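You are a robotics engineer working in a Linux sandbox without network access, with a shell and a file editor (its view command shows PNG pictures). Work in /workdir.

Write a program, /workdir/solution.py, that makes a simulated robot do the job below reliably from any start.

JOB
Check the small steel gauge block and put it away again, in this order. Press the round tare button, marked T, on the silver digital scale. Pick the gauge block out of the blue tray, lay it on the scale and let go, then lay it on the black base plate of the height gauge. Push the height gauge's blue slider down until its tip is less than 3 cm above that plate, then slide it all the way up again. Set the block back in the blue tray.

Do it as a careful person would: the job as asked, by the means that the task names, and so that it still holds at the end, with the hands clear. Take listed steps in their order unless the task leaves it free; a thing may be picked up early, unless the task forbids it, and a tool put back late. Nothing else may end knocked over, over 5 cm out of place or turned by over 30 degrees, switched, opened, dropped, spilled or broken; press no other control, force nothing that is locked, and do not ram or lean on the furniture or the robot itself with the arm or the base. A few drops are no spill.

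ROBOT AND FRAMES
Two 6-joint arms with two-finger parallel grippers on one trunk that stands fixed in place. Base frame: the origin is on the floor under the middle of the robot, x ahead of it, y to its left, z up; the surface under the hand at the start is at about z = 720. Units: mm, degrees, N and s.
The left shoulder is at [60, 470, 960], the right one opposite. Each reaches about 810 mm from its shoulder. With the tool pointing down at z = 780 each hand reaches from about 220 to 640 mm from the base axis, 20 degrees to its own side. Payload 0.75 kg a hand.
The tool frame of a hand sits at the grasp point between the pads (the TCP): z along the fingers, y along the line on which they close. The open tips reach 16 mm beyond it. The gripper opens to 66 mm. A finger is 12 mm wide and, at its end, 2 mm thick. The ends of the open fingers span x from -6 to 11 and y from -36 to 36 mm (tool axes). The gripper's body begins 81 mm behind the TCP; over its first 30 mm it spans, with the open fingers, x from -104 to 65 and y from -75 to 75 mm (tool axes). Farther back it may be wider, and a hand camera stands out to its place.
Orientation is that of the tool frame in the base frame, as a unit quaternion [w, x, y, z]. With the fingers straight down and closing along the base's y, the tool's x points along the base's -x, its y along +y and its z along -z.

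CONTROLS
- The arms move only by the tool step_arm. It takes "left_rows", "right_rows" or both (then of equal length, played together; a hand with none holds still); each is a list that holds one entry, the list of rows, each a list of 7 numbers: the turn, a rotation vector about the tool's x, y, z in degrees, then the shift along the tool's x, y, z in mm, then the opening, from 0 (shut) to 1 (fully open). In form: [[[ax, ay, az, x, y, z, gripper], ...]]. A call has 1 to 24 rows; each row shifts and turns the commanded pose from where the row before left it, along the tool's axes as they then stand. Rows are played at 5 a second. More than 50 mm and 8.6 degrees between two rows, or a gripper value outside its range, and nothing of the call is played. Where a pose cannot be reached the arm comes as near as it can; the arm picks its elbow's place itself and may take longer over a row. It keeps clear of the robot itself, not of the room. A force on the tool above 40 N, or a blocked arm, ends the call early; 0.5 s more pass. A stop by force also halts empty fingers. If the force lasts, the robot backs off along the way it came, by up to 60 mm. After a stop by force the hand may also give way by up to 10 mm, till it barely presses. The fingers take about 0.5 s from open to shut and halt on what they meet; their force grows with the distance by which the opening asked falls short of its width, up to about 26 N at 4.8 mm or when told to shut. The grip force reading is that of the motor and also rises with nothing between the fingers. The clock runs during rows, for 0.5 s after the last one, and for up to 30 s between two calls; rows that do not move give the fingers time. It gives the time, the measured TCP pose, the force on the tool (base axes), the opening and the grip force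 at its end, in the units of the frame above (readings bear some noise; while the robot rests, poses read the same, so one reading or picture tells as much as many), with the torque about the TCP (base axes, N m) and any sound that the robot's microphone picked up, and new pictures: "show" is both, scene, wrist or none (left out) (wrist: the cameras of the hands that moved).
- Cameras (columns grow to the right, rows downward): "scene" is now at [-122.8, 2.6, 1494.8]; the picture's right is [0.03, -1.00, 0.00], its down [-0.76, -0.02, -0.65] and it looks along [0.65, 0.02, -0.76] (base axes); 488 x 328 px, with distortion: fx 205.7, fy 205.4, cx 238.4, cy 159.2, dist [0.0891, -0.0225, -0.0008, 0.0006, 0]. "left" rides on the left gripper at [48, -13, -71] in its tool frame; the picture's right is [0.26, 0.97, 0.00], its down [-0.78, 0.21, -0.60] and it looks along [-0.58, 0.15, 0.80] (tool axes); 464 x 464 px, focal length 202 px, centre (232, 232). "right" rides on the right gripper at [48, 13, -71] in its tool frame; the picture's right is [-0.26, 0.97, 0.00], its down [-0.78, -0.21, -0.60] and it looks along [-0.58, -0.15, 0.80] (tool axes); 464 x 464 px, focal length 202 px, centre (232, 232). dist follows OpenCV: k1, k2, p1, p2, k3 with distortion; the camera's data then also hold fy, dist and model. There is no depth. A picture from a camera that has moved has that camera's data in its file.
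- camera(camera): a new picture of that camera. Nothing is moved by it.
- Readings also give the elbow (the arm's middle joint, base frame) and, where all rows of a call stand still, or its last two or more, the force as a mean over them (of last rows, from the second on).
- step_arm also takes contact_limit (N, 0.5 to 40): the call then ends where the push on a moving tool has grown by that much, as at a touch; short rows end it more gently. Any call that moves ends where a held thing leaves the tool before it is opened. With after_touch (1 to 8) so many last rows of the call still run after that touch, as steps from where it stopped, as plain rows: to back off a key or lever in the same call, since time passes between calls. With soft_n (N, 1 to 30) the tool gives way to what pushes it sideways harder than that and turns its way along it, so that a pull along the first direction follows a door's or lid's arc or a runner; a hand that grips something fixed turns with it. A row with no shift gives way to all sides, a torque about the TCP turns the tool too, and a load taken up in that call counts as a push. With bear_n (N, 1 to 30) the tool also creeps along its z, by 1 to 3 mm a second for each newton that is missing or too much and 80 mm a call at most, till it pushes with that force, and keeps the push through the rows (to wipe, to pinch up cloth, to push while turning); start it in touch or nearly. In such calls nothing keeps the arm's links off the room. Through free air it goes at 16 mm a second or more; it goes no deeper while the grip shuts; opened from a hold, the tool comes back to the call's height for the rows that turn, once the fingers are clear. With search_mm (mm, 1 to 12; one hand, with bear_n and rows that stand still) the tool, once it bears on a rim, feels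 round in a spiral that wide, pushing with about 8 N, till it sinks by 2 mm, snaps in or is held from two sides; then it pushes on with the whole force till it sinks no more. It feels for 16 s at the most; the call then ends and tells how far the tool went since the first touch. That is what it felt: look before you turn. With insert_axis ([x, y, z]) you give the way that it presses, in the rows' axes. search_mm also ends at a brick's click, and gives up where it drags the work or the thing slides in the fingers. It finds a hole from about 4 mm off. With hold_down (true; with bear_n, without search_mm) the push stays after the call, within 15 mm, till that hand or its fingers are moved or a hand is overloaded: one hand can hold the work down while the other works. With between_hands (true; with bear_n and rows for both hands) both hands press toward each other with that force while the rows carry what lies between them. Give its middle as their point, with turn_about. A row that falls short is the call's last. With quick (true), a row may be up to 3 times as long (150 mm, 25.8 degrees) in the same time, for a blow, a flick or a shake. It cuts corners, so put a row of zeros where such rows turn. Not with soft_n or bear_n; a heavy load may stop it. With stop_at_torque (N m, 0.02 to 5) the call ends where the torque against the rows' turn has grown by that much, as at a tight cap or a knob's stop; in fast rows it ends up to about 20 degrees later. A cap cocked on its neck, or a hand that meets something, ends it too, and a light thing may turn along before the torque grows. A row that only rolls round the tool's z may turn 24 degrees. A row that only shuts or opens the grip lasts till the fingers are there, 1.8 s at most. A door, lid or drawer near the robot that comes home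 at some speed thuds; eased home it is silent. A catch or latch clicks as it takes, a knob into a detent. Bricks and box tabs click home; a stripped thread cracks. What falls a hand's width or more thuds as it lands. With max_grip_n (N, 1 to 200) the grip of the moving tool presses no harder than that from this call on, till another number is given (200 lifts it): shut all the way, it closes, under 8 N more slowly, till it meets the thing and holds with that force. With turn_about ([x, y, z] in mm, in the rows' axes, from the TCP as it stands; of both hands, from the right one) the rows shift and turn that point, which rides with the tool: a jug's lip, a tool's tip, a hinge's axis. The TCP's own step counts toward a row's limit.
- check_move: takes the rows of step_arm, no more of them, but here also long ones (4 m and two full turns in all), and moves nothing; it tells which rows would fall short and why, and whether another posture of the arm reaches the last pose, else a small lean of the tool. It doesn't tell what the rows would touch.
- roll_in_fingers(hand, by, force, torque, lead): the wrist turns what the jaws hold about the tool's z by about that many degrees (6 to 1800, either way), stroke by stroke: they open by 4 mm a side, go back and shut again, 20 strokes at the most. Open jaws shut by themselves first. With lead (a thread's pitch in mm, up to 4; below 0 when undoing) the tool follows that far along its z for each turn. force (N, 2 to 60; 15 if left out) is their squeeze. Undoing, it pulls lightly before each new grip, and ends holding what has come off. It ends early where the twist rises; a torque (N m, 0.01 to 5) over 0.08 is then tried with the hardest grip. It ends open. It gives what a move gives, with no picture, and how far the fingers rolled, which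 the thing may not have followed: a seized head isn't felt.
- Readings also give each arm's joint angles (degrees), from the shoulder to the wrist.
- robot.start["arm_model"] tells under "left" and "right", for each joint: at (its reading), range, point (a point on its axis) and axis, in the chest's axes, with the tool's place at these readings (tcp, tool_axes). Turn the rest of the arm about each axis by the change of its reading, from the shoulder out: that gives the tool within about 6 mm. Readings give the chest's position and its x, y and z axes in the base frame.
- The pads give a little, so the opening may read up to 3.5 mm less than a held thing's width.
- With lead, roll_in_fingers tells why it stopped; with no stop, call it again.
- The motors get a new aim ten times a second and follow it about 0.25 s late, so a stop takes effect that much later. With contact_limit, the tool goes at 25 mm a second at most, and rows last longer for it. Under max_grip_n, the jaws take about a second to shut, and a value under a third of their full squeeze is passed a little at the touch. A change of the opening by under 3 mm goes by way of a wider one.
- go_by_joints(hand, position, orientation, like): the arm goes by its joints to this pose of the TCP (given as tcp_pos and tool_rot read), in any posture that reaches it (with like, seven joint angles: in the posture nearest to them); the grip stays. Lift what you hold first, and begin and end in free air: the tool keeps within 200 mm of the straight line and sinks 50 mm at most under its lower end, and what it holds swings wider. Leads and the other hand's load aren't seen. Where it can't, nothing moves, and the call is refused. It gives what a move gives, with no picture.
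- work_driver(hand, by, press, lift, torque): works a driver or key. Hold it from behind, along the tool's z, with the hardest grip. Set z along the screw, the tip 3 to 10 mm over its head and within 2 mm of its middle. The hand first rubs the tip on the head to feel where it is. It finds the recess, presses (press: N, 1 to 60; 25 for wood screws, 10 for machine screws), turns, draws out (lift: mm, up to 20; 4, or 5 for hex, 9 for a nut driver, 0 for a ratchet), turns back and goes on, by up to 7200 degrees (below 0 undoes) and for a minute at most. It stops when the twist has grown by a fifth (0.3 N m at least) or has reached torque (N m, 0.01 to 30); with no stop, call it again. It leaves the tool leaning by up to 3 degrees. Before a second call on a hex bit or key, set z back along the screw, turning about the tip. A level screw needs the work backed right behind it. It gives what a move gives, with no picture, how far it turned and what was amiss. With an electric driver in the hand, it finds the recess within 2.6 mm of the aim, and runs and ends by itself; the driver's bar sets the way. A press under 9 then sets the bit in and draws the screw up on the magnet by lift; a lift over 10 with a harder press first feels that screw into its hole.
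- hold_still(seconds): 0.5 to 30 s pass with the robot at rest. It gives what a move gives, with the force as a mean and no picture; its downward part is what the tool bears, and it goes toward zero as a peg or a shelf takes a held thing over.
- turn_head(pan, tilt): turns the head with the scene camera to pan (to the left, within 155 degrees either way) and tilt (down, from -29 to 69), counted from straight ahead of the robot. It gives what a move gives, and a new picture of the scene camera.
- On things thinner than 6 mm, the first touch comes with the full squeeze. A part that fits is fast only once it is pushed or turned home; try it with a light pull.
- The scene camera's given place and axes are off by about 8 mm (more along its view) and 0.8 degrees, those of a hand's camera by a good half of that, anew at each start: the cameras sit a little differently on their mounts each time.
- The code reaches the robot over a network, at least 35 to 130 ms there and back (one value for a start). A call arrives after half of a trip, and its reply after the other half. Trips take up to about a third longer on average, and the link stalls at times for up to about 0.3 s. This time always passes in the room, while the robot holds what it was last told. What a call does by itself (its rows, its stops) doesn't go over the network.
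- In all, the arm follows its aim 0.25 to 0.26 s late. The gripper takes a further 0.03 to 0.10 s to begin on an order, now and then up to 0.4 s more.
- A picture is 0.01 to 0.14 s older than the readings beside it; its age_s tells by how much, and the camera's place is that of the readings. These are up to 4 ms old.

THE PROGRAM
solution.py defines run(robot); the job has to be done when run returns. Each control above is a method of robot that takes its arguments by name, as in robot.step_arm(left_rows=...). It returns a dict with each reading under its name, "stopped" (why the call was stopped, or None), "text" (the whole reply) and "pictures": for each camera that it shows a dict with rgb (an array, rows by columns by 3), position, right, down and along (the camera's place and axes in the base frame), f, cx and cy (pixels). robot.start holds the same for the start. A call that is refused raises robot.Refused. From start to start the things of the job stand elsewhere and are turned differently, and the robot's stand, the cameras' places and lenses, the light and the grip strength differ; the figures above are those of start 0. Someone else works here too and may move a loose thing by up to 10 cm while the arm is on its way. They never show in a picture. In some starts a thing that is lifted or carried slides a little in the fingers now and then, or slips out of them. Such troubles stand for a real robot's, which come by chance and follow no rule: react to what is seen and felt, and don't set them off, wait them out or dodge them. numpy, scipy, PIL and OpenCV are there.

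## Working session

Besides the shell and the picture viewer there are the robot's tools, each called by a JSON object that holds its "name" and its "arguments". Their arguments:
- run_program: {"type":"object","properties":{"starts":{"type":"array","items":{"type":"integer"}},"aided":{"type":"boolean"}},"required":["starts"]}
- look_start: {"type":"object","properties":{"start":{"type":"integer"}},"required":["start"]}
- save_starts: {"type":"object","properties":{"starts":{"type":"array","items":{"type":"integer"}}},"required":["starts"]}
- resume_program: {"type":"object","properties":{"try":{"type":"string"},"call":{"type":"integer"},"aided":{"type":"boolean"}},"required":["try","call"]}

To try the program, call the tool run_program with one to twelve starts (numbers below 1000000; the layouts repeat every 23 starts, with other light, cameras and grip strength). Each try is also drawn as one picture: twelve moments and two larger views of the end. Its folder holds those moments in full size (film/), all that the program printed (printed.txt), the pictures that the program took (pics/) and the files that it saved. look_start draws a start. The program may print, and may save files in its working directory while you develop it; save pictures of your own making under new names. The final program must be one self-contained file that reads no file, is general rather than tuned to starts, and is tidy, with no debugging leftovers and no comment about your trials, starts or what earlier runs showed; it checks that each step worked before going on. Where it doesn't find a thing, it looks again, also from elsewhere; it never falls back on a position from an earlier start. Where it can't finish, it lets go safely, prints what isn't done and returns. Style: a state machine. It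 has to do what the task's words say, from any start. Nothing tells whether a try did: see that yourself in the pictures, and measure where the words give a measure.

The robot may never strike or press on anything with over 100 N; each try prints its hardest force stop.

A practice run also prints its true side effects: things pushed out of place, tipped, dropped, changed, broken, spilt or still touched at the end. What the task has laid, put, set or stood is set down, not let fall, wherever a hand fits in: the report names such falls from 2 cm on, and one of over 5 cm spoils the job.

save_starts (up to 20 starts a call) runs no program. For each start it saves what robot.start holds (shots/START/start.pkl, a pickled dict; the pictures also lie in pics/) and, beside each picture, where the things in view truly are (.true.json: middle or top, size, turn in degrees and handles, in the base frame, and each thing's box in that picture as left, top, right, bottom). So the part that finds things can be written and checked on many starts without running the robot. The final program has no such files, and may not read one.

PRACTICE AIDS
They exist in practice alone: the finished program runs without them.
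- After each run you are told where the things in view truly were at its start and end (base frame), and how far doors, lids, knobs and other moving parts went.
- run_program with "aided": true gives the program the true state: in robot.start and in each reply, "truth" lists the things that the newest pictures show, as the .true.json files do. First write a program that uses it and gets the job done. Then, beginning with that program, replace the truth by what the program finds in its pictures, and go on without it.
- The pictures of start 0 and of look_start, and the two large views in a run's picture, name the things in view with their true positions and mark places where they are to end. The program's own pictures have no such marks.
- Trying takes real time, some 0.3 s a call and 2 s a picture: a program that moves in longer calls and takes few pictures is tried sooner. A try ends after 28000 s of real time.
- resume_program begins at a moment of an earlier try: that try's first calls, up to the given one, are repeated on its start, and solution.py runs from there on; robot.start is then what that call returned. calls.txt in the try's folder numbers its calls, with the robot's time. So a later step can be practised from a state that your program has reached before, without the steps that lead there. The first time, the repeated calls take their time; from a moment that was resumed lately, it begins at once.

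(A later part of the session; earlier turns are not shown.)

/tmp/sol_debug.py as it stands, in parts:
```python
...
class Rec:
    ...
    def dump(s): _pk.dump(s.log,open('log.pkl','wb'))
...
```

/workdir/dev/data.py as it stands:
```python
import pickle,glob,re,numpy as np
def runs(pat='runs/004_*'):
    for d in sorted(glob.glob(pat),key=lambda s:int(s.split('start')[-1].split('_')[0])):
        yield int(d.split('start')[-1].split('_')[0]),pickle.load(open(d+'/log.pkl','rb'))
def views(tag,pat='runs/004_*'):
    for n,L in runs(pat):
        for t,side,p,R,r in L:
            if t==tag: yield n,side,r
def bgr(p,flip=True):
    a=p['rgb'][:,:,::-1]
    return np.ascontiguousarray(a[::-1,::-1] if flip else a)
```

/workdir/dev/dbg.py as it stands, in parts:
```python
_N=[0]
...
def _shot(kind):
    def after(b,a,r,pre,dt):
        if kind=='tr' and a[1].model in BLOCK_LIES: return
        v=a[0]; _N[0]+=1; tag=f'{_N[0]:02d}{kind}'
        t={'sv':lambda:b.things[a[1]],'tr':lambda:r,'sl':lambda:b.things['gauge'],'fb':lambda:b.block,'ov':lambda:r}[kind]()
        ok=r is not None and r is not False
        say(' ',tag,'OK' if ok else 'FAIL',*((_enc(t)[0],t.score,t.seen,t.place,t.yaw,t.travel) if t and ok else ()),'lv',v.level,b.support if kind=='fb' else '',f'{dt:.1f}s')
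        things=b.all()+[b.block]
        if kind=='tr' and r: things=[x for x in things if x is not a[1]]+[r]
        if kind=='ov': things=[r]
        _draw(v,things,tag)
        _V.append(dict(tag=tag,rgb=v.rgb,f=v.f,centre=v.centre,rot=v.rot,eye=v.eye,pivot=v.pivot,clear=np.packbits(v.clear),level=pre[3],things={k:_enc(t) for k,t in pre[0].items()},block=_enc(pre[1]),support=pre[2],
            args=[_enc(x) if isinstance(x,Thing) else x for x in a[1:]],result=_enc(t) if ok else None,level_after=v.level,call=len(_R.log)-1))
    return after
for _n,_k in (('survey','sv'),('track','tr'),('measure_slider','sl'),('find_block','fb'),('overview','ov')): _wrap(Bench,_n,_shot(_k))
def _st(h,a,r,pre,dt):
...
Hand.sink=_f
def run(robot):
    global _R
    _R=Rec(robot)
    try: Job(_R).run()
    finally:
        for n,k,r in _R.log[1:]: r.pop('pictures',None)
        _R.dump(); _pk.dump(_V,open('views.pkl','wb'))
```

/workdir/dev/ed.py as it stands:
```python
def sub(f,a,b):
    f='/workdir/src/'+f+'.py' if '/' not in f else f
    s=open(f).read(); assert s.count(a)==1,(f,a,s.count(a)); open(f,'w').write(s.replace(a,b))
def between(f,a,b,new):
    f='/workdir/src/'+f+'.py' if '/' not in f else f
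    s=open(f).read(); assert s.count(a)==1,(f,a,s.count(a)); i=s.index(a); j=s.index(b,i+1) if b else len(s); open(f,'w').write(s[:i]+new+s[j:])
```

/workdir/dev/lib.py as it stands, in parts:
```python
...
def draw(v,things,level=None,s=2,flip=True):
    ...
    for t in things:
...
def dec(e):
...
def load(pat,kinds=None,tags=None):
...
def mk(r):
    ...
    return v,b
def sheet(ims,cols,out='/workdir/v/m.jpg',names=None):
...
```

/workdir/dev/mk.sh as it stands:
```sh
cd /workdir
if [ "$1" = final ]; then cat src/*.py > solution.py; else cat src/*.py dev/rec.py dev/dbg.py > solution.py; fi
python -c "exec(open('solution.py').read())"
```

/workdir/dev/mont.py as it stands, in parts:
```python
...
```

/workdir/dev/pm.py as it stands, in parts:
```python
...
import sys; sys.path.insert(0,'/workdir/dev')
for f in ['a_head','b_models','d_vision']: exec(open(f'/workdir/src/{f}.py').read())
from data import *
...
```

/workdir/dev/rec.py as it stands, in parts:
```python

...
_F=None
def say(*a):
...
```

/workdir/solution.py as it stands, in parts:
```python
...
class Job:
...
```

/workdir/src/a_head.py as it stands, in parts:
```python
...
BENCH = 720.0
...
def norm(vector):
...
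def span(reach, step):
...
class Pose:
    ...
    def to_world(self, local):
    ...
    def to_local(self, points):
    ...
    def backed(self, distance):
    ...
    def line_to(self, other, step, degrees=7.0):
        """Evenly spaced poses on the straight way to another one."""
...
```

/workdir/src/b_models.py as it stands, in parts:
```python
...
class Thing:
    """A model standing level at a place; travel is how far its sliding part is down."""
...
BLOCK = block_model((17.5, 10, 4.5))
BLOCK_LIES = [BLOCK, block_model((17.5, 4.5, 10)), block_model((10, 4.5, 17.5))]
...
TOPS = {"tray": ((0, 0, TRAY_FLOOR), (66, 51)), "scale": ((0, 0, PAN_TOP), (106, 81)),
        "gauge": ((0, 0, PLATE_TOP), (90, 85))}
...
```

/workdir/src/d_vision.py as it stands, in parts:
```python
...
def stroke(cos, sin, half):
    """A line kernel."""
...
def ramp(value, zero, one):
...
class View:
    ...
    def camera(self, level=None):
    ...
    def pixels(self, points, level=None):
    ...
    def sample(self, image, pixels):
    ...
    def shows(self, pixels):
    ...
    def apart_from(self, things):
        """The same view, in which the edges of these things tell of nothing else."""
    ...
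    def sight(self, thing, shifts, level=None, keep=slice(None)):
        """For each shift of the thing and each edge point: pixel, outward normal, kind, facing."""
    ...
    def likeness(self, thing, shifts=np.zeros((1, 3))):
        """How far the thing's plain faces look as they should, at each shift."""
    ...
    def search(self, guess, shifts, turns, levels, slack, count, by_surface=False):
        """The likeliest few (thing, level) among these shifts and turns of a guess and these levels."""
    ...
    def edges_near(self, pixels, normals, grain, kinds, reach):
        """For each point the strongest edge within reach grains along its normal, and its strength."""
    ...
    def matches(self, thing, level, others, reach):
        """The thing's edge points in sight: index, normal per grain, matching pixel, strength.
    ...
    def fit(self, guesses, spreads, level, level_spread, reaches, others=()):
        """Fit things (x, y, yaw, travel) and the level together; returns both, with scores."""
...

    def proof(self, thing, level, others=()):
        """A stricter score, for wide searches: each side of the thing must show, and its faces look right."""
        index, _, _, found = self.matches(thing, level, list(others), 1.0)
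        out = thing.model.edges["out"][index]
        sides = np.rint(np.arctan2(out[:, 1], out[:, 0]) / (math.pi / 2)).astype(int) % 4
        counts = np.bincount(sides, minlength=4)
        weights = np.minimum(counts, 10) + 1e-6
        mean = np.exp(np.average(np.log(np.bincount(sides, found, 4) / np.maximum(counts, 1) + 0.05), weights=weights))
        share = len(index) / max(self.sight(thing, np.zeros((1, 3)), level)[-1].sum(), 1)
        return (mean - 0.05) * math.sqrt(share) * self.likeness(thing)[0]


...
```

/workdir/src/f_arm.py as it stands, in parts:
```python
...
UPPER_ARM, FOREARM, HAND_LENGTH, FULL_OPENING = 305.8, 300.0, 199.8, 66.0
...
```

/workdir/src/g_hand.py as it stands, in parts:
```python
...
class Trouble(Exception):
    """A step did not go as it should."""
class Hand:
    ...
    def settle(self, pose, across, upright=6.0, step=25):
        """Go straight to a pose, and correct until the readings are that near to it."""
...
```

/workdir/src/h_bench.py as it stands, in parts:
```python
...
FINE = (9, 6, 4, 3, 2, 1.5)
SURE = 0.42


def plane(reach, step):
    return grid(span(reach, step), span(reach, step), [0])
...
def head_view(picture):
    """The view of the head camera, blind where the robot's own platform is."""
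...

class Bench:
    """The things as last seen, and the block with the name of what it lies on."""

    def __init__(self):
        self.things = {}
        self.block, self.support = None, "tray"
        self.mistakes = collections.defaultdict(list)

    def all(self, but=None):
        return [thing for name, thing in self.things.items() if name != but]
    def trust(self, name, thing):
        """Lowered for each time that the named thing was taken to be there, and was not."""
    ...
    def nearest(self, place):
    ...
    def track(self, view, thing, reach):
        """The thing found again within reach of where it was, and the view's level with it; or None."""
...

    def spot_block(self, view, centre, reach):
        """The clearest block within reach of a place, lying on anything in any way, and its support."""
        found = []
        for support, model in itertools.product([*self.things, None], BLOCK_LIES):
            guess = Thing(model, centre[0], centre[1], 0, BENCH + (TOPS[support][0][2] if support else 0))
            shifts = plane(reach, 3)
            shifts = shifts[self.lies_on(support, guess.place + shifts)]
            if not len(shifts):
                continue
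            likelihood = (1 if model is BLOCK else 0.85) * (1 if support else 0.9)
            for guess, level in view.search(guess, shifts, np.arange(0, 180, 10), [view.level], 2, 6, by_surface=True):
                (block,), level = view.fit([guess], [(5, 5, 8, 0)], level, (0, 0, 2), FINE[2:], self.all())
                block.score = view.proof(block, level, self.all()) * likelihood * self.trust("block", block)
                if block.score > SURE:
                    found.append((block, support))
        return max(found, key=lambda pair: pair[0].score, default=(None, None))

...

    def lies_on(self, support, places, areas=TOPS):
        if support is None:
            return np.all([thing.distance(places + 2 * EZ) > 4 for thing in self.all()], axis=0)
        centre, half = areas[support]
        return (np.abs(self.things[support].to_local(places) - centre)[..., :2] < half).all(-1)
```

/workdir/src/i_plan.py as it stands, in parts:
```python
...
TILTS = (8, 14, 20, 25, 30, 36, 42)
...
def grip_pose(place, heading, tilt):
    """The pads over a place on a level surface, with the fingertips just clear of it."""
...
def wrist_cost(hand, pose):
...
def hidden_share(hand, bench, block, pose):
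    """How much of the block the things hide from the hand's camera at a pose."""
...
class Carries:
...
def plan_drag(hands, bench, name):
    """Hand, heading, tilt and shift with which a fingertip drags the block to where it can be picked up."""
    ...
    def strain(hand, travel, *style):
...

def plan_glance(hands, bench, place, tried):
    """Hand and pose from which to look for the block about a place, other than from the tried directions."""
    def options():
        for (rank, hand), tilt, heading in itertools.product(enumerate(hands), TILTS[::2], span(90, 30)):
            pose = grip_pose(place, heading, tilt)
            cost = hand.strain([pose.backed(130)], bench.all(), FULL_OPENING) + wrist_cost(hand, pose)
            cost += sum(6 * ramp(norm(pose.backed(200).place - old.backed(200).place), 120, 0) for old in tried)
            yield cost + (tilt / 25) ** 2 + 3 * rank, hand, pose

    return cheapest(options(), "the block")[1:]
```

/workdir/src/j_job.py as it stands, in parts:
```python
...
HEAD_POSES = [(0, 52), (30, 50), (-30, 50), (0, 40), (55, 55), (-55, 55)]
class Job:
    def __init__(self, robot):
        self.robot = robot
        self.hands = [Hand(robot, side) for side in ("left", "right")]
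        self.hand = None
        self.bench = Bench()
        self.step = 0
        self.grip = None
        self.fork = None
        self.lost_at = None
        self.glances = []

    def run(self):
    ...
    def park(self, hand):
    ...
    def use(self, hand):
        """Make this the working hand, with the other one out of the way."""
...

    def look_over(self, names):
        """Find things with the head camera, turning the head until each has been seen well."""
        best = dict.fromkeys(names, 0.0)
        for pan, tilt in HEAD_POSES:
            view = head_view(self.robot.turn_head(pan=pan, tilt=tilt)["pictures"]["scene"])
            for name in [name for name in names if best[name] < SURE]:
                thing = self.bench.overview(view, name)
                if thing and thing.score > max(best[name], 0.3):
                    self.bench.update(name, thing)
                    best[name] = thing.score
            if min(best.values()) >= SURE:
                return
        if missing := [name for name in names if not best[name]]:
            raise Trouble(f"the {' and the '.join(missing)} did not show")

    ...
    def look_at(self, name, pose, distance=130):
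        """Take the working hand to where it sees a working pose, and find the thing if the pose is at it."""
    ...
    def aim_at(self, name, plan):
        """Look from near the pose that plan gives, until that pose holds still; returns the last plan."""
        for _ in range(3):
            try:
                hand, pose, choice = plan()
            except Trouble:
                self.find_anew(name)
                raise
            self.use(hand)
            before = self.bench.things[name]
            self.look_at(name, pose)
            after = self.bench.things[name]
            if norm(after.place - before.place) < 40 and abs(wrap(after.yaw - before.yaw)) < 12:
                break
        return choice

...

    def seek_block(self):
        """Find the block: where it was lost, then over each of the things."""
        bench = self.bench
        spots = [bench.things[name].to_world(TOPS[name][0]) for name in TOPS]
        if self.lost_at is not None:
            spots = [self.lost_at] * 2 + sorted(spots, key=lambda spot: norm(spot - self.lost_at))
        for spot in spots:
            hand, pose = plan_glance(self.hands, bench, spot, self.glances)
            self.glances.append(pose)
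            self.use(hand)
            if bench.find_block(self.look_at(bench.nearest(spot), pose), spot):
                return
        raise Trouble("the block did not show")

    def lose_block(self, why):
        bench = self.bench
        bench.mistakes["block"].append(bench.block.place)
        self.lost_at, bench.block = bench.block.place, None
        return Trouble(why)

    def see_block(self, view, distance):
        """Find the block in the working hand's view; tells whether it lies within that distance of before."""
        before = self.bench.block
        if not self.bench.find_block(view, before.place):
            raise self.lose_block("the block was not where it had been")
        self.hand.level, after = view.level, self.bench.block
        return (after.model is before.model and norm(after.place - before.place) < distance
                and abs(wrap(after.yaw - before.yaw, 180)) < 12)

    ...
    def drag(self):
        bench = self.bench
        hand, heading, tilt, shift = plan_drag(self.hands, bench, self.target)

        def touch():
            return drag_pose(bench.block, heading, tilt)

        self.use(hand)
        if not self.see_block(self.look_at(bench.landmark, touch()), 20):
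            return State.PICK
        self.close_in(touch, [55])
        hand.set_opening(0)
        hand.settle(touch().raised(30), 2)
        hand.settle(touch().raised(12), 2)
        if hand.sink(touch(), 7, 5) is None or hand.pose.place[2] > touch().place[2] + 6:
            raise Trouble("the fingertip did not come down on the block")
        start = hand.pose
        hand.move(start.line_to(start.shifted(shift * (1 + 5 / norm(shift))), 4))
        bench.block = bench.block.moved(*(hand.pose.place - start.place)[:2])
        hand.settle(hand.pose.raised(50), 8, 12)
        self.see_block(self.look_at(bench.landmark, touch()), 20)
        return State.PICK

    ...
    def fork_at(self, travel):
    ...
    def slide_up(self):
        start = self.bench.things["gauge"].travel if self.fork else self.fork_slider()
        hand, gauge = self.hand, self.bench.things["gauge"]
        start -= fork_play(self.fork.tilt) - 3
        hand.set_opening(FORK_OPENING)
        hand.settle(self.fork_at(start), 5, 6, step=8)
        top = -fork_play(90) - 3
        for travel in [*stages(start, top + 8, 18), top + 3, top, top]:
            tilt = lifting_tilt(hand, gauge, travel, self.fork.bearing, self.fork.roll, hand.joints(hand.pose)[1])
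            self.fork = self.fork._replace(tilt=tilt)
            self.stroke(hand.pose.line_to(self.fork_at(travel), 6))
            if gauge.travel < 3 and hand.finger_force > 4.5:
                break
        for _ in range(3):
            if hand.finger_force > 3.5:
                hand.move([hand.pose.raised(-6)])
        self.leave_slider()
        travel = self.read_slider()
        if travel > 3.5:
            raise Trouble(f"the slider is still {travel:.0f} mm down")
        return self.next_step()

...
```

```bash
cd /workdir/dev; cat > t13.py <<'EOF'
from lib import *
D=pickle.load(open('/tmp/fp0.pkl','rb'))+pickle.load(open('/tmp/fp1.pkl','rb'))
T=[];F=[]
for n,rows in D:
    t=[r for r in rows if r['off']<8]; f=[r for r in rows if r['px']>32]
    if t: T.append((n,max(t,key=lambda r:r['proof'])))
    else: print('no true',n)
    if f: F.append((n,max(f,key=lambda r:r['proof'])))
print(len(D))
for nm,X in(('true',T),('false',F)):
    for k in('proof','ev','seen'): print(nm,k,np.percentile([r[k] for _,r in X],[0,2,5,10,25,50,75,90,95,98,100]).round(2))
F.sort(key=lambda x:-x[1]['proof'])
ims=[];names=[]
for n,r in F[:15]:
    print(n,{k:(round(v,2) if isinstance(v,float) else v) for k,v in r.items() if k!='enc'})
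    run,tag=n.split('/'); rec=next(load(run.replace('_','_start'),tags=[tag])); v,b=mk(rec); k=dec(r['enc'])
    im=draw(v,[k],s=4,flip=False); u=(v.pixels(k.place)*4).astype(int); im=np.pad(im,((160,160),(160,160),(0,0)))[max(u[1],0):max(u[1],0)+320,max(u[0],0):max(u[0],0)+320][::-1,::-1]
    ims.append(np.ascontiguousarray(im)); names.append(n)
sheet(ims,5,names=names)
EOF
python t13.py
```

```text
97
true proof [0.34 0.37 0.39 0.46 0.63 0.73 0.77 0.79 0.81 0.83 0.85]
true ev [0.15 0.19 0.21 0.25 0.3  0.36 0.41 0.43 0.45 0.47 0.48]
true seen [0.3  0.46 0.55 0.58 0.61 0.75 0.75 0.75 0.75 0.75 0.75]
false proof [0.11 0.18 0.23 0.25 0.3  0.34 0.4  0.47 0.51 0.53 0.58]
false ev [0.05 0.05 0.06 0.08 0.12 0.15 0.21 0.23 0.25 0.26 0.29]
false seen [0.14 0.25 0.27 0.31 0.51 0.63 0.75 0.75 0.75 0.75 0.75]
019_5/19fb {'proof': 0.58, 'score': 0.56, 'ev': 0.25, 'seen': 0.63, 'sup': None, 'm': 2, 'off': 131.56, 'px': 108.23, 'dist': 288.43}
017_3/51fb {'proof': 0.57, 'score': 0.57, 'ev': 0.25, 'seen': 0.62, 'sup': None, 'm': 2, 'off': 152.88, 'px': 144.59, 'dist': 297.75}
019_10/38fb {'proof': 0.53, 'score': 0.72, 'ev': 0.15, 'seen': 0.23, 'sup': 'tray', 'm': 0, 'off': 93.71, 'px': 153.75, 'dist': 232.6}
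019_3/05fb {'proof': 0.52, 'score': 0.6, 'ev': 0.23, 'seen': 0.51, 'sup': None, 'm': 2, 'off': 126.3, 'px': 103.45, 'dist': 299.08}
019_5/49fb {'proof': 0.51, 'score': 0.5, 'ev': 0.24, 'seen': 0.75, 'sup': 'tray', 'm': 1, 'off': 107.14, 'px': 100.65, 'dist': 264.01}
017_3/08fb {'proof': 0.51, 'score': 0.59, 'ev': 0.22, 'seen': 0.51, 'sup': None, 'm': 2, 'off': 122.71, 'px': 106.87, 'dist': 288.4}
017_45/18fb {'proof': 0.49, 'score': 0.63, 'ev': 0.21, 'seen': 0.43, 'sup': 'tray', 'm': 2, 'off': 115.76, 'px': 196.48, 'dist': 213.82}
019_1/51fb {'proof': 0.49, 'score': 0.47, 'ev': 0.22, 'seen': 0.75, 'sup': None, 'm': 2, 'off': 97.33, 'px': 101.34, 'dist': 275.26}
019_5/05fb {'proof': 0.49, 'score': 0.46, 'ev': 0.21, 'seen': 0.75, 'sup': None, 'm': 1, 'off': 157.45, 'px': 183.68, 'dist': 258.31}
017_43/10fb {'proof': 0.47, 'score': 0.66, 'ev': 0.22, 'seen': 0.41, 'sup': None, 'm': 0, 'off': 82.18, 'px': 135.26, 'dist': 213.26}
019_14/25fb {'proof': 0.47, 'score': 0.45, 'ev': 0.21, 'seen': 0.75, 'sup': None, 'm': 0, 'off': 215.24, 'px': 185.57, 'dist': 339.19}
017_42/32fb {'proof': 0.47, 'score': 0.6, 'ev': 0.17, 'seen': 0.38, 'sup': 'tray', 'm': 1, 'off': 102.19, 'px': 161.27, 'dist': 236.62}
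019_3/42fb {'proof': 0.47, 'score': 0.44, 'ev': 0.17, 'seen': 0.63, 'sup': None, 'm': 1, 'off': 207.89, 'px': 173.23, 'dist': 342.03}
017_44/18fb {'proof': 0.46, 'score': 0.65, 'ev': 0.29, 'seen': 0.59, 'sup': None, 'm': 0, 'off': 191.23, 'px': 141.56, 'dist': 338.74}
019_13/11fb {'proof': 0.45, 'score': 0.48, 'ev': 0.23, 'seen': 0.75, 'sup': None, 'm': 1, 'off': 213.62, 'px': 156.94, 'dist': 325.2}
```

View /workdir/v/m.jpg

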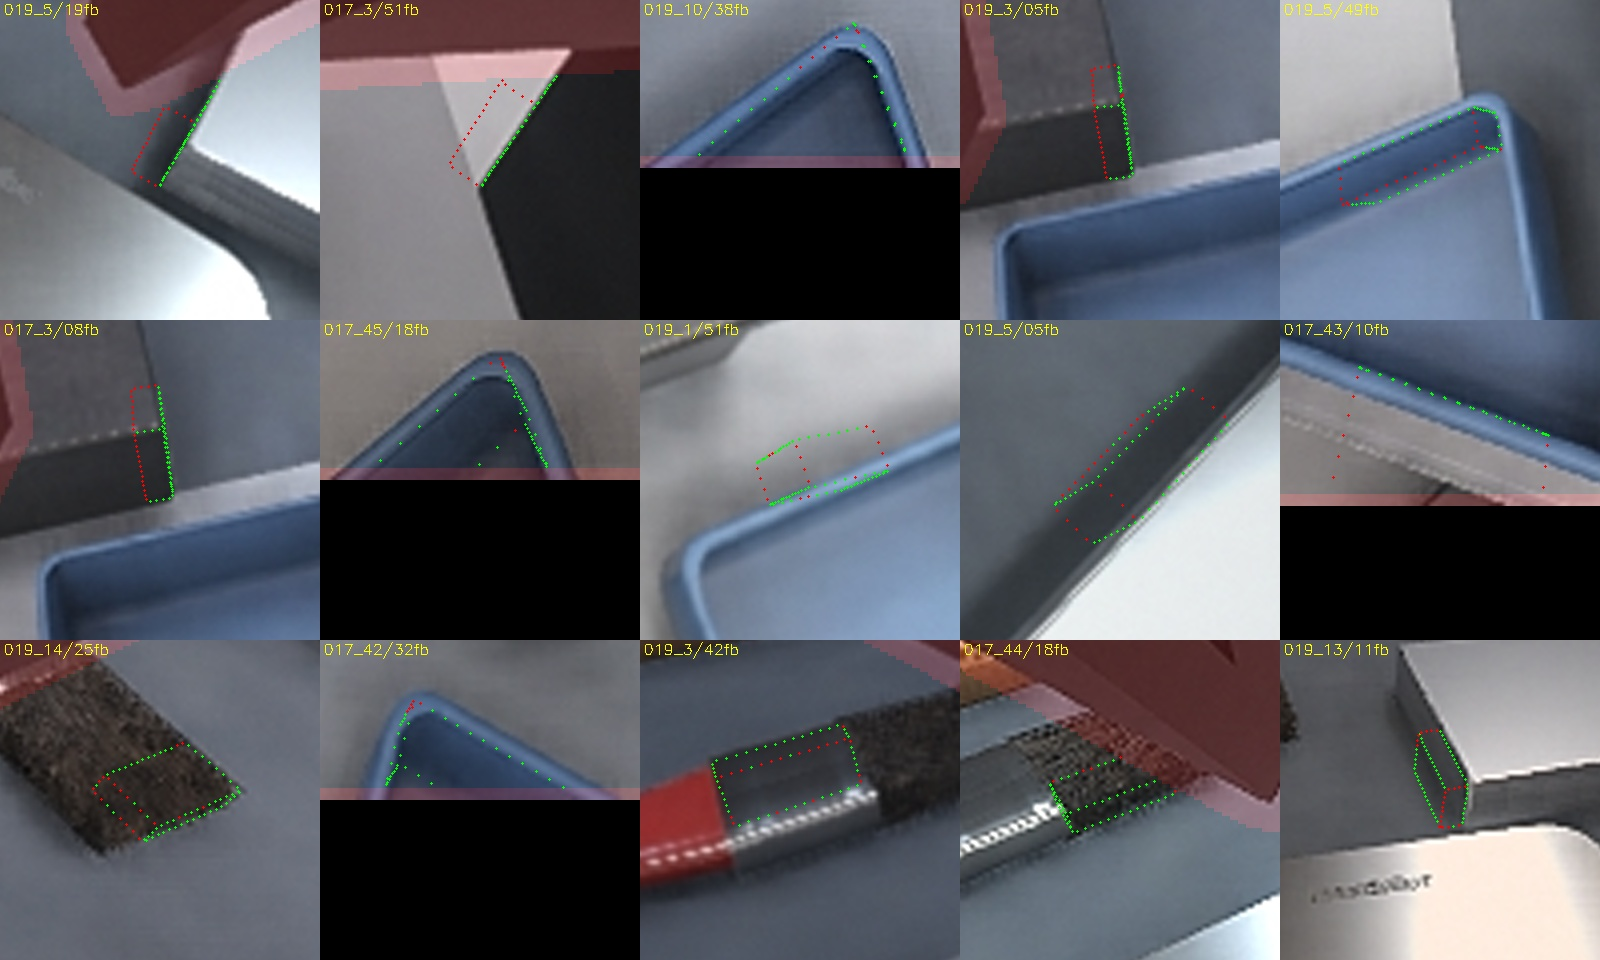

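```bash
cd /workdir/dev; cat > t14.py <<'EOF'
from lib import *
D=pickle.load(open('/tmp/fp0.pkl','rb'))+pickle.load(open('/tmp/fp1.pkl','rb'))
recs={}
for pat in ('017_*','019_*','020_*'):
    for r in load(pat,['fb']):
        if r['name'] in dict(D) or (r['name'].startswith('020_52') and int(r['tag'][:2])>50): recs[r['name']]=r
def feats(v,block,others):
    level=v.level
    (block,),level=v.fit([block],[(2,2,3,0)],level,(0,0,2),FINE[4:],others)
    index,normals,pixels,found=v.matches(block,level,others,1.0)
    if len(index)<3: return None
    edges=block.model.edges[index]
    length=2*np.abs(edges['along'])@block.model.half
    bey=[v.edges_near(v.pixels(block.to_world(edges['at']+w*f*length[:,None]*edges['along']),level),normals,1,edges['kind'],1.0)[1] for w in(1,-1) for f in (1,)]
    eye=block.to_local(v.camera(level)[1]); d=eye-edges['at']
    sil=((d*edges['face1']).sum(1)>0)!=((d*edges['face2']).sum(1)>0)
    ids=np.unique(edges['out'].round(1),axis=0,return_inverse=True)[1].ravel()
    px=np.linalg.norm(v.pixels(block.to_world(edges['at']+edges['along']),level)-v.pixels(block.to_world(edges['at']),level),axis=1)*2.5
    share=len(index)/max(v.sight(block,np.zeros((1,3)),level)[-1].sum(),1)
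    return dict(found=found,bey=np.array(bey),sil=sil,ids=ids,px=px,share=share,like=v.likeness(block)[0],proof=v.proof(block,level,others),normals=normals,out=edges['out'])
out=[]
for n,rows in D:
    v,b=mk(recs[n]); rest=v.apart_from(b.all())
    t=sorted([r for r in rows if r['off']<8],key=lambda r:-r['proof'])[:1]; f=sorted([r for r in rows if r['px']>32 and r['proof']>.18],key=lambda r:-r['proof'])[:14]
    out.append((n,[feats(rest,dec(r['enc']),b.all()) for r in t],[x for r in f if (x:=feats(rest,dec(r['enc']),b.all()))]))
for n,r in recs.items():
    if n.startswith('020_52') and n[-4:-2] in '53 55 65 67 69 71 73 83 85 87 89 91 93'.split():
        v,b=mk(r); p=b.things['gauge'].to_world(np.array([476,452,720.])-np.array([595,421,720.])); rest=v.apart_from(b.all()); c=[]
        for gs,lv in rest.search(Thing(BLOCK_LIES[1],p[0],p[1],0),plane(30,3),np.arange(0,180,10),[rest.level],2,6,by_surface=True):
            (k,),lv=rest.fit([gs],[(5,5,8,0)],lv,(0,0,2),FINE[2:],b.all()); c.append((rest.proof(k,lv,b.all()),k))
        out.append((n,[feats(rest,max(c,key=lambda x:x[0])[1],b.all())],[]))
pickle.dump(out,open('/tmp/feats.pkl','wb'))
EOF
OMP_NUM_THREADS=1 python t14.py
cat > t15.py <<'EOF'
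import pickle,numpy as np,itertools
D=pickle.load(open('/tmp/feats.pkl','rb'))
def score(f,k,silw,cap,eps,sp):
    n=np.bincount(f['ids']); mean=lambda a:np.bincount(f['ids'],a)/n
    own=np.maximum(mean(f['found'])-k*np.maximum(*[mean(b) for b in f['bey']]),0)
    w=np.minimum(np.bincount(f['ids'],f['px']),cap)*np.where(mean(f['sil'])>.5,1,silw)+1e-9
    return (np.exp(np.average(np.log(own+eps),weights=w))-eps)*f['share']**sp*f['like']
def rep(fn):
    T=np.array([fn(t[0]) for n,t,f in D if t and t[0]]); F=np.array([max(map(fn,f)) for n,t,f in D if f])
    return (T[:,None]<F[None]).mean(),np.percentile(T,[0,2,5,10,25,50]).round(2),np.percentile(F,[50,75,90,95,98,100]).round(2)
print('old',*rep(lambda f:f['proof']))
R=[(rep(lambda f:score(f,*p)),p) for p in itertools.product((0,.5,.8,1),(0,.4,1),(8,15,40),(.05,.15),(.5,1))]
R.sort(key=lambda r:r[0][0])
for r,p in R[:12]+[x for x in R if x[1][0]==0][:2]: print(p,*r)
EOF
python t15.py
```

```text
old 0.06401913875598086 [0.31 0.35 0.36 0.4  0.53 0.72] [0.34 0.4  0.47 0.5  0.52 0.57]
(0.5, 0.4, 15, 0.05, 1) 0.019904306220095695 [0.12 0.18 0.23 0.29 0.44 0.54] [0.14 0.19 0.22 0.25 0.28 0.33]
(0.5, 0.4, 8, 0.05, 1) 0.02200956937799043 [0.12 0.15 0.21 0.28 0.39 0.49] [0.13 0.17 0.22 0.25 0.27 0.32]
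(0.5, 0.4, 15, 0.15, 1) 0.022105263157894735 [0.14 0.21 0.25 0.31 0.45 0.55] [0.18 0.21 0.26 0.27 0.3  0.33]
(0.8, 0.4, 8, 0.05, 1) 0.022200956937799044 [0.05 0.14 0.17 0.23 0.3  0.35] [0.09 0.13 0.15 0.18 0.21 0.31]
(0.8, 0.4, 15, 0.05, 1) 0.022200956937799044 [0.05 0.15 0.2  0.23 0.36 0.45] [0.1  0.14 0.17 0.19 0.2  0.32]
(0.8, 0.4, 8, 0.15, 1) 0.023349282296650717 [0.06 0.16 0.2  0.26 0.34 0.4 ] [0.12 0.16 0.18 0.21 0.23 0.31]
(0.5, 0.4, 8, 0.15, 1) 0.023923444976076555 [0.14 0.18 0.23 0.3  0.42 0.5 ] [0.17 0.2  0.25 0.27 0.28 0.33]
(0.5, 0.4, 40, 0.05, 1) 0.023923444976076555 [0.12 0.19 0.24 0.29 0.45 0.59] [0.16 0.19 0.23 0.26 0.28 0.33]
(0.5, 1, 15, 0.05, 1) 0.02401913875598086 [0.12 0.16 0.24 0.31 0.46 0.55] [0.15 0.18 0.23 0.26 0.28 0.33]
(0.5, 1, 8, 0.05, 1) 0.024401913875598084 [0.11 0.16 0.22 0.3  0.41 0.48] [0.14 0.17 0.23 0.25 0.27 0.33]
(0.8, 0.4, 15, 0.15, 1) 0.025358851674641147 [0.07 0.16 0.21 0.26 0.38 0.49] [0.13 0.17 0.21 0.22 0.24 0.32]
(0.8, 1, 8, 0.05, 1) 0.025741626794258374 [0.05 0.12 0.17 0.25 0.32 0.38] [0.1  0.12 0.16 0.19 0.22 0.32]
(0, 1, 8, 0.05, 1) 0.03167464114832536 [0.17 0.26 0.31 0.38 0.52 0.67] [0.24 0.28 0.35 0.39 0.42 0.48]
(0, 1, 8, 0.05, 0.5) 0.03215311004784689 [0.2  0.29 0.38 0.43 0.54 0.67] [0.26 0.32 0.4  0.45 0.49 0.54]
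```

```bash
cd /workdir; rm -rf /tmp/src_020; cp -r src /tmp/src_020; cat > /tmp/e.py <<'EOF'
import sys; sys.path.insert(0,'dev'); from ed import *
sub('d_vision','''    def proof(self, thing, level, others=()):
        """A stricter score, for wide searches: each side of the thing must show, and its faces look right."""
        index, _, _, found = self.matches(thing, level, list(others), 1.0)
''','''    def share(self, thing, level, index):
        """How much of what faces the camera these edge points make."""
        return len(index) / max(self.sight(thing, np.zeros((1, 3)), level)[-1].sum(), 1)

    def proof(self, thing, level):
        """A stricter score, for wide searches: each side of the thing must show, and its faces look right."""
        index, _, _, found = self.matches(thing, level, [], 1.0)
''')
sub('d_vision','''        share = len(index) / max(self.sight(thing, np.zeros((1, 3)), level)[-1].sum(), 1)
        return (mean - 0.05) * math.sqrt(share) * self.likeness(thing)[0]
''','''        return (mean - 0.05) * math.sqrt(self.share(thing, level, index)) * self.likeness(thing)[0]

    def block_proof(self, block, level, others):
        """The same for a block: each edge must show, above all those of its outline, and end at its corners."""
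        index, normals, _, found = self.matches(block, level, others, 1.0)
        if len(index) < 3:
            return 0.0
        edges = block.model.edges[index]
        edge = np.unique(edges["out"], axis=0, return_inverse=True)[1].ravel()

        def mean(values):
            return np.bincount(edge, values) / np.bincount(edge)

        ways = 2 * edges["along"] * block.model.half
        before, own, after = (self.pixels(block.to_world(edges["at"] + i * ways), level) for i in (-1, 0, 1))
        beyond = np.maximum(*(mean(self.edges_near(at, normals, 1, edges["kind"], 1.0)[1]) for at in (before, after)))
        to_eye = block.to_local(self.camera(level)[1]) - edges["at"]
        outline = (to_eye * edges["face1"]).sum(1) * (to_eye * edges["face2"]).sum(1) < 0
        weights = np.minimum(mean(np.linalg.norm(after - own, axis=1)), 15) * (0.4 + 0.6 * mean(outline))
        rate = np.exp(np.average(np.log(np.maximum(mean(found) - 0.5 * beyond, 0) + 0.05), weights=weights)) - 0.05
        return rate * self.share(block, level, index) * self.likeness(block)[0]
''')
sub('h_bench','''SURE = 0.42
''','''SURE = 0.42
# Proofs of a block: worth a second look, enough where it is expected, enough anywhere.
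FAINT, LIKELY, PLAIN = 0.14, 0.23, 0.36
''')
sub('h_bench','''class Bench:
''','''def changed_places(before, after, centre):
    """The three places about a centre where two views of the head camera differ most."""
    old, new = (view.channels[0] - np.median(view.channels[0]) for view in (before, after))
    change = np.maximum(np.maximum(new - cv2.dilate(old, None), cv2.erode(old, None) - new), 0)
    places = plane(400, 5) + (centre[0], centre[1], BENCH + 15)
    weights = after.sample(cv2.GaussianBlur(change, (0, 0), 1.5) * after.clear, after.pixels(places))
    weights *= ramp(np.linalg.norm(places - centre, axis=1), 500, 120)
    for _ in range(3):
        place = places[weights.argmax()]
        weights[np.linalg.norm(places - place, axis=1) < 70] = 0
        yield place


class Bench:
''')
sub('h_bench','''        self.block, self.support = None, "tray"
''','''        self.block = self.support = None
''')
between('h_bench','    def spot_block(','    def lies_on(','''    def spot_block(self, view, centre, reach, least):
        """Take the clearest block about a place, lying on anything in any way, if its proof is at least that."""
        rest, found = view.apart_from(self.all()), []
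        for support, model in itertools.product([*self.things, None], BLOCK_LIES):
            guess = Thing(model, centre[0], centre[1], 0, BENCH + (TOPS[support][0][2] if support else 0))
            shifts = plane(reach, 3)
            shifts = shifts[self.lies_on(support, guess.place + shifts)]
            if not len(shifts):
                continue
            for guess, level in rest.search(guess, shifts, np.arange(0, 180, 10), [view.level], 2, 8, by_surface=True):
                (block,), level = rest.fit([guess], [(5, 5, 8, 0)], level, (0, 0, 2), FINE[2:], self.all())
                block.score = rest.block_proof(block, level, self.all()) * self.trust("block", block)
                found.append((block.score * (1 if model is BLOCK else 0.85), block, support))
        score, block, support = max(found, key=lambda option: option[0], default=(0, None, None))
        if score >= least:
            self.block, self.support = block, support
        return score >= least

    def find_block(self, view):
        """Look for the block where it was, which needs little proof, and else all about; tells whether it shows."""
        rest, centre = view.apart_from(self.all()), self.block.place
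        block = self.track(rest, self.block, 14)
        if not (block and block.evidence > 0.07 and rest.likeness(block)[0] > 0.4
                and self.lies_on(self.support, block.place)):
            return self.spot_block(view, centre, 130, (LIKELY + PLAIN) / 2)
        proof = rest.block_proof(block, rest.level, self.all())
        if proof > PLAIN or not self.spot_block(view, centre, 130, max(PLAIN, proof + 0.15)):
            self.block, view.level = block, rest.level
        return True

''')
sub('j_job','''        self.lost_at = None
        self.glances = []
''','''        self.first_sight = None
        self.lost_at = None
        self.glances = []
''')
sub('j_job','''    def look_over(self, names):''','''    def turn_head(self, pan, tilt):
        return head_view(self.robot.turn_head(pan=pan, tilt=tilt)["pictures"]["scene"])

    def look_over(self, names):''')
sub('j_job','''            view = head_view(self.robot.turn_head(pan=pan, tilt=tilt)["pictures"]["scene"])
''','''            view = self.turn_head(pan, tilt)
            self.first_sight = self.first_sight or view
''')
between('j_job','    def seek_block(','    def lose_block(','''    def leads(self):
        """Where and how far about to look for the block: its last place, what has changed, the things' tops."""
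        tops = [self.bench.things[name].to_world(TOPS[name][0]) for name in TOPS]
        last = tops[0] if self.lost_at is None else self.lost_at
        yield last, 180
        self.park(self.hand)
        for place in changed_places(self.first_sight, self.turn_head(*HEAD_POSES[0]), last):
            yield place, 80
        for place in [last] + sorted(tops, key=lambda top: norm(top - last)):
            yield place, 180

    def glance(self, place):
        """A view of a place from a new side, or None if no hand gets near it."""
        hand, pose = plan_glance(self.hands, self.bench, place, self.glances)
        if hand is None:
            return None
        self.glances.append(pose)
        self.use(hand)
        return self.look_at(self.bench.nearest(place), pose)

    def seek_block(self):
        """Follow the leads until the block shows plainly, or in two looks."""
        bench = self.bench
        for place, reach in self.leads():
            view = self.glance(place)
            if view and bench.spot_block(view, place, reach, FAINT):
                if bench.block.score > PLAIN:
                    return
                view = self.glance(bench.block.place)
                if view and bench.spot_block(view, bench.block.place, 30, LIKELY):
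                    return
                bench.forget_block()
        raise Trouble("the block did not show")

''')
sub('j_job','''        bench = self.bench
        bench.mistakes["block"].append(bench.block.place)
        self.lost_at, bench.block = bench.block.place, None
        return Trouble(why)
''','''        self.lost_at = self.bench.block.place
        self.bench.forget_block()
        return Trouble(why)
''')
sub('h_bench','''    def lies_on(''','''    def forget_block(self):
        self.mistakes["block"].append(self.block.place)
        self.block = None

    def lies_on(''')
sub('j_job','self.bench.find_block(view, before.place)','self.bench.find_block(view)')
sub('j_job','''        hand, heading, tilt, shift = plan_drag(self.hands, bench, self.target)
''','''        try:
            hand, heading, tilt, shift = plan_drag(self.hands, bench, self.target)
        except Trouble as trouble:
            raise self.lose_block(trouble) from None
''')
between('i_plan','def plan_glance(','zzzz','') if 0 else None
s=open('src/i_plan.py').read()
s=s[:s.index('def plan_glance(')]+'''def plan_glance(hands, bench, place, tried):
    """Hand and pose from which to look for the block about a place, other than from the tried directions."""
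    options = [(math.inf, None, None)]
    for (rank, hand), tilt, heading in itertools.product(enumerate(hands), TILTS[::2], span(90, 30)):
        pose = grip_pose(place, heading, tilt)
        cost = hand.strain([pose.backed(130)], bench.all(), FULL_OPENING) + wrist_cost(hand, pose)
        cost += sum(6 * ramp(norm(pose.backed(200).place - old.backed(200).place), 120, 0) for old in tried)
        cost += 8 * hidden_share(hand, bench, Thing(BLOCK, place[0], place[1], 0, place[2]), pose.backed(130))
        options.append((cost + (tilt / 25) ** 2 + 3 * rank, hand, pose))
    return min(options, key=lambda option: option[0])[1:]
'''
open('src/i_plan.py','w').write(s)
sub('j_job','''        hand.settle(self.fork_at(start), 5, 6, step=8)
''','''        for _ in range(3):
            if hand.pose.place[2] < self.fork_at(start).place[2] - 9:
                self.stroke(hand.pose.line_to(self.fork_at(start), 8))
''')
sub('j_job','if travel > 3.5:','if travel > 2:')
EOF
python /tmp/e.py; awk 'length>120{print FILENAME": "FNR": "length}' src/*.py; cat dev/ed.py; grep -n "proof(" src/*.py
```

```text
def sub(f,a,b):
    f='/workdir/src/'+f+'.py' if '/' not in f else f
    s=open(f).read(); assert s.count(a)==1,(f,a,s.count(a)); open(f,'w').write(s.replace(a,b))
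def between(f,a,b,new):
    f='/workdir/src/'+f+'.py' if '/' not in f else f
    s=open(f).read(); assert s.count(a)==1,(f,a,s.count(a)); i=s.index(a); j=s.index(b,i+1) if b else len(s); open(f,'w').write(s[:i]+new+s[j:])
src/d_vision.py:248:    def proof(self, thing, level):
src/d_vision.py:258:    def block_proof(self, block, level, others):
src/h_bench.py:83:            thing.score = view.proof(thing, level) * self.trust(name, thing)
src/h_bench.py:149:                block.score = rest.block_proof(block, level, self.all()) * self.trust("block", block)
src/h_bench.py:163:        proof = rest.block_proof(block, rest.level, self.all())
```

```bash
cd /workdir; cat > /tmp/e.py <<'EOF'
import sys; sys.path.insert(0,'dev'); from ed import *
sub('j_job','''        """Where and how far about to look for the block: its last place, what has changed, the things' tops."""''',
'''        """Place, reach and least proof of each look for the block: where it was, what has changed, the things."""''')
sub('j_job','''        yield last, 180
''','''        yield last, 180, LIKELY
''')
sub('j_job','yield place, 80\n','yield place, 80, FAINT\n')
sub('j_job','''            yield place, 180
''','''            yield place, 180, FAINT
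''')
sub('j_job','for place, reach in self.leads():','for place, reach, least in self.leads():')
sub('j_job','bench.spot_block(view, place, reach, FAINT)','bench.spot_block(view, place, reach, least)')
sub('/workdir/dev/dbg.py',"'fb':lambda:b.block,","'fb':lambda:b.block,'sb':lambda:b.block,")
sub('/workdir/dev/dbg.py',"b.support if kind=='fb' else ''","b.support if kind in('fb','sb') else ''")
sub('/workdir/dev/dbg.py',"('find_block','fb'),","('find_block','fb'),('spot_block','sb'),")
sub('/workdir/dev/dbg.py',"""        v=a[0]; _N[0]+=1;""","""        if kind=='sb' and not r and _sys._getframe(3).f_code.co_name=='g' and _sys._getframe(2).f_code.co_name=='find_block': return
        v=a[0]; _N[0]+=1;""")
sub('/workdir/dev/dbg.py',"def run(robot):","""_cp=changed_places
def changed_places(before,after,centre):
    r=list(_cp(before,after,centre)); _N[0]+=1; say('  %02dch'%_N[0],centre,'->',*r)
    old, new = (view.channels[0] - np.median(view.channels[0]) for view in (before, after))
    change = cv2.GaussianBlur(np.maximum(np.maximum(new - cv2.dilate(old, None), cv2.erode(old, None) - new), 0),(0,0),1.5)
    im=cv2.resize(np.vstack([after.rgb[:,:,::-1],np.dstack([np.clip(change*2500,0,255).astype(np.uint8)]*3)]),None,fx=2,fy=2)
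    for i,p in enumerate(r):
        u=after.pixels(p)
        for dy in(0,after.height): cv2.circle(im,(int(u[0]*2),int((u[1]+dy)*2)),16,[(0,255,0),(0,255,255),(0,0,255)][i],1)
    cv2.imwrite('%02dch.jpg'%_N[0],im); _pk.dump([(dict(rgb=v.rgb,f=v.f,cx=v.centre[0]+.5,cy=v.centre[1]+.5),v.rot,v.eye,v.clear) for v in(before,after)]+[centre],open('%02dch.pkl'%_N[0],'wb'))
    return r
def run(robot):""")
s=open('dev/dbg.py').read(); open('dev/dbg.py','w').write('import sys as _sys\n'+s)
open('dev/x_head.py','w').write('''
_leads=Job.leads
def _l(j):
    g=_leads(j)
    if j.lost_at is not None: next(g)
    return g
Job.leads=_l
''')
EOF
python /tmp/e.py; cat src/*.py dev/rec.py dev/dbg.py dev/x_drop.py dev/x_head.py > solution.py; python -c "exec(open('solution.py').read())"
```

```text
(no output)
```

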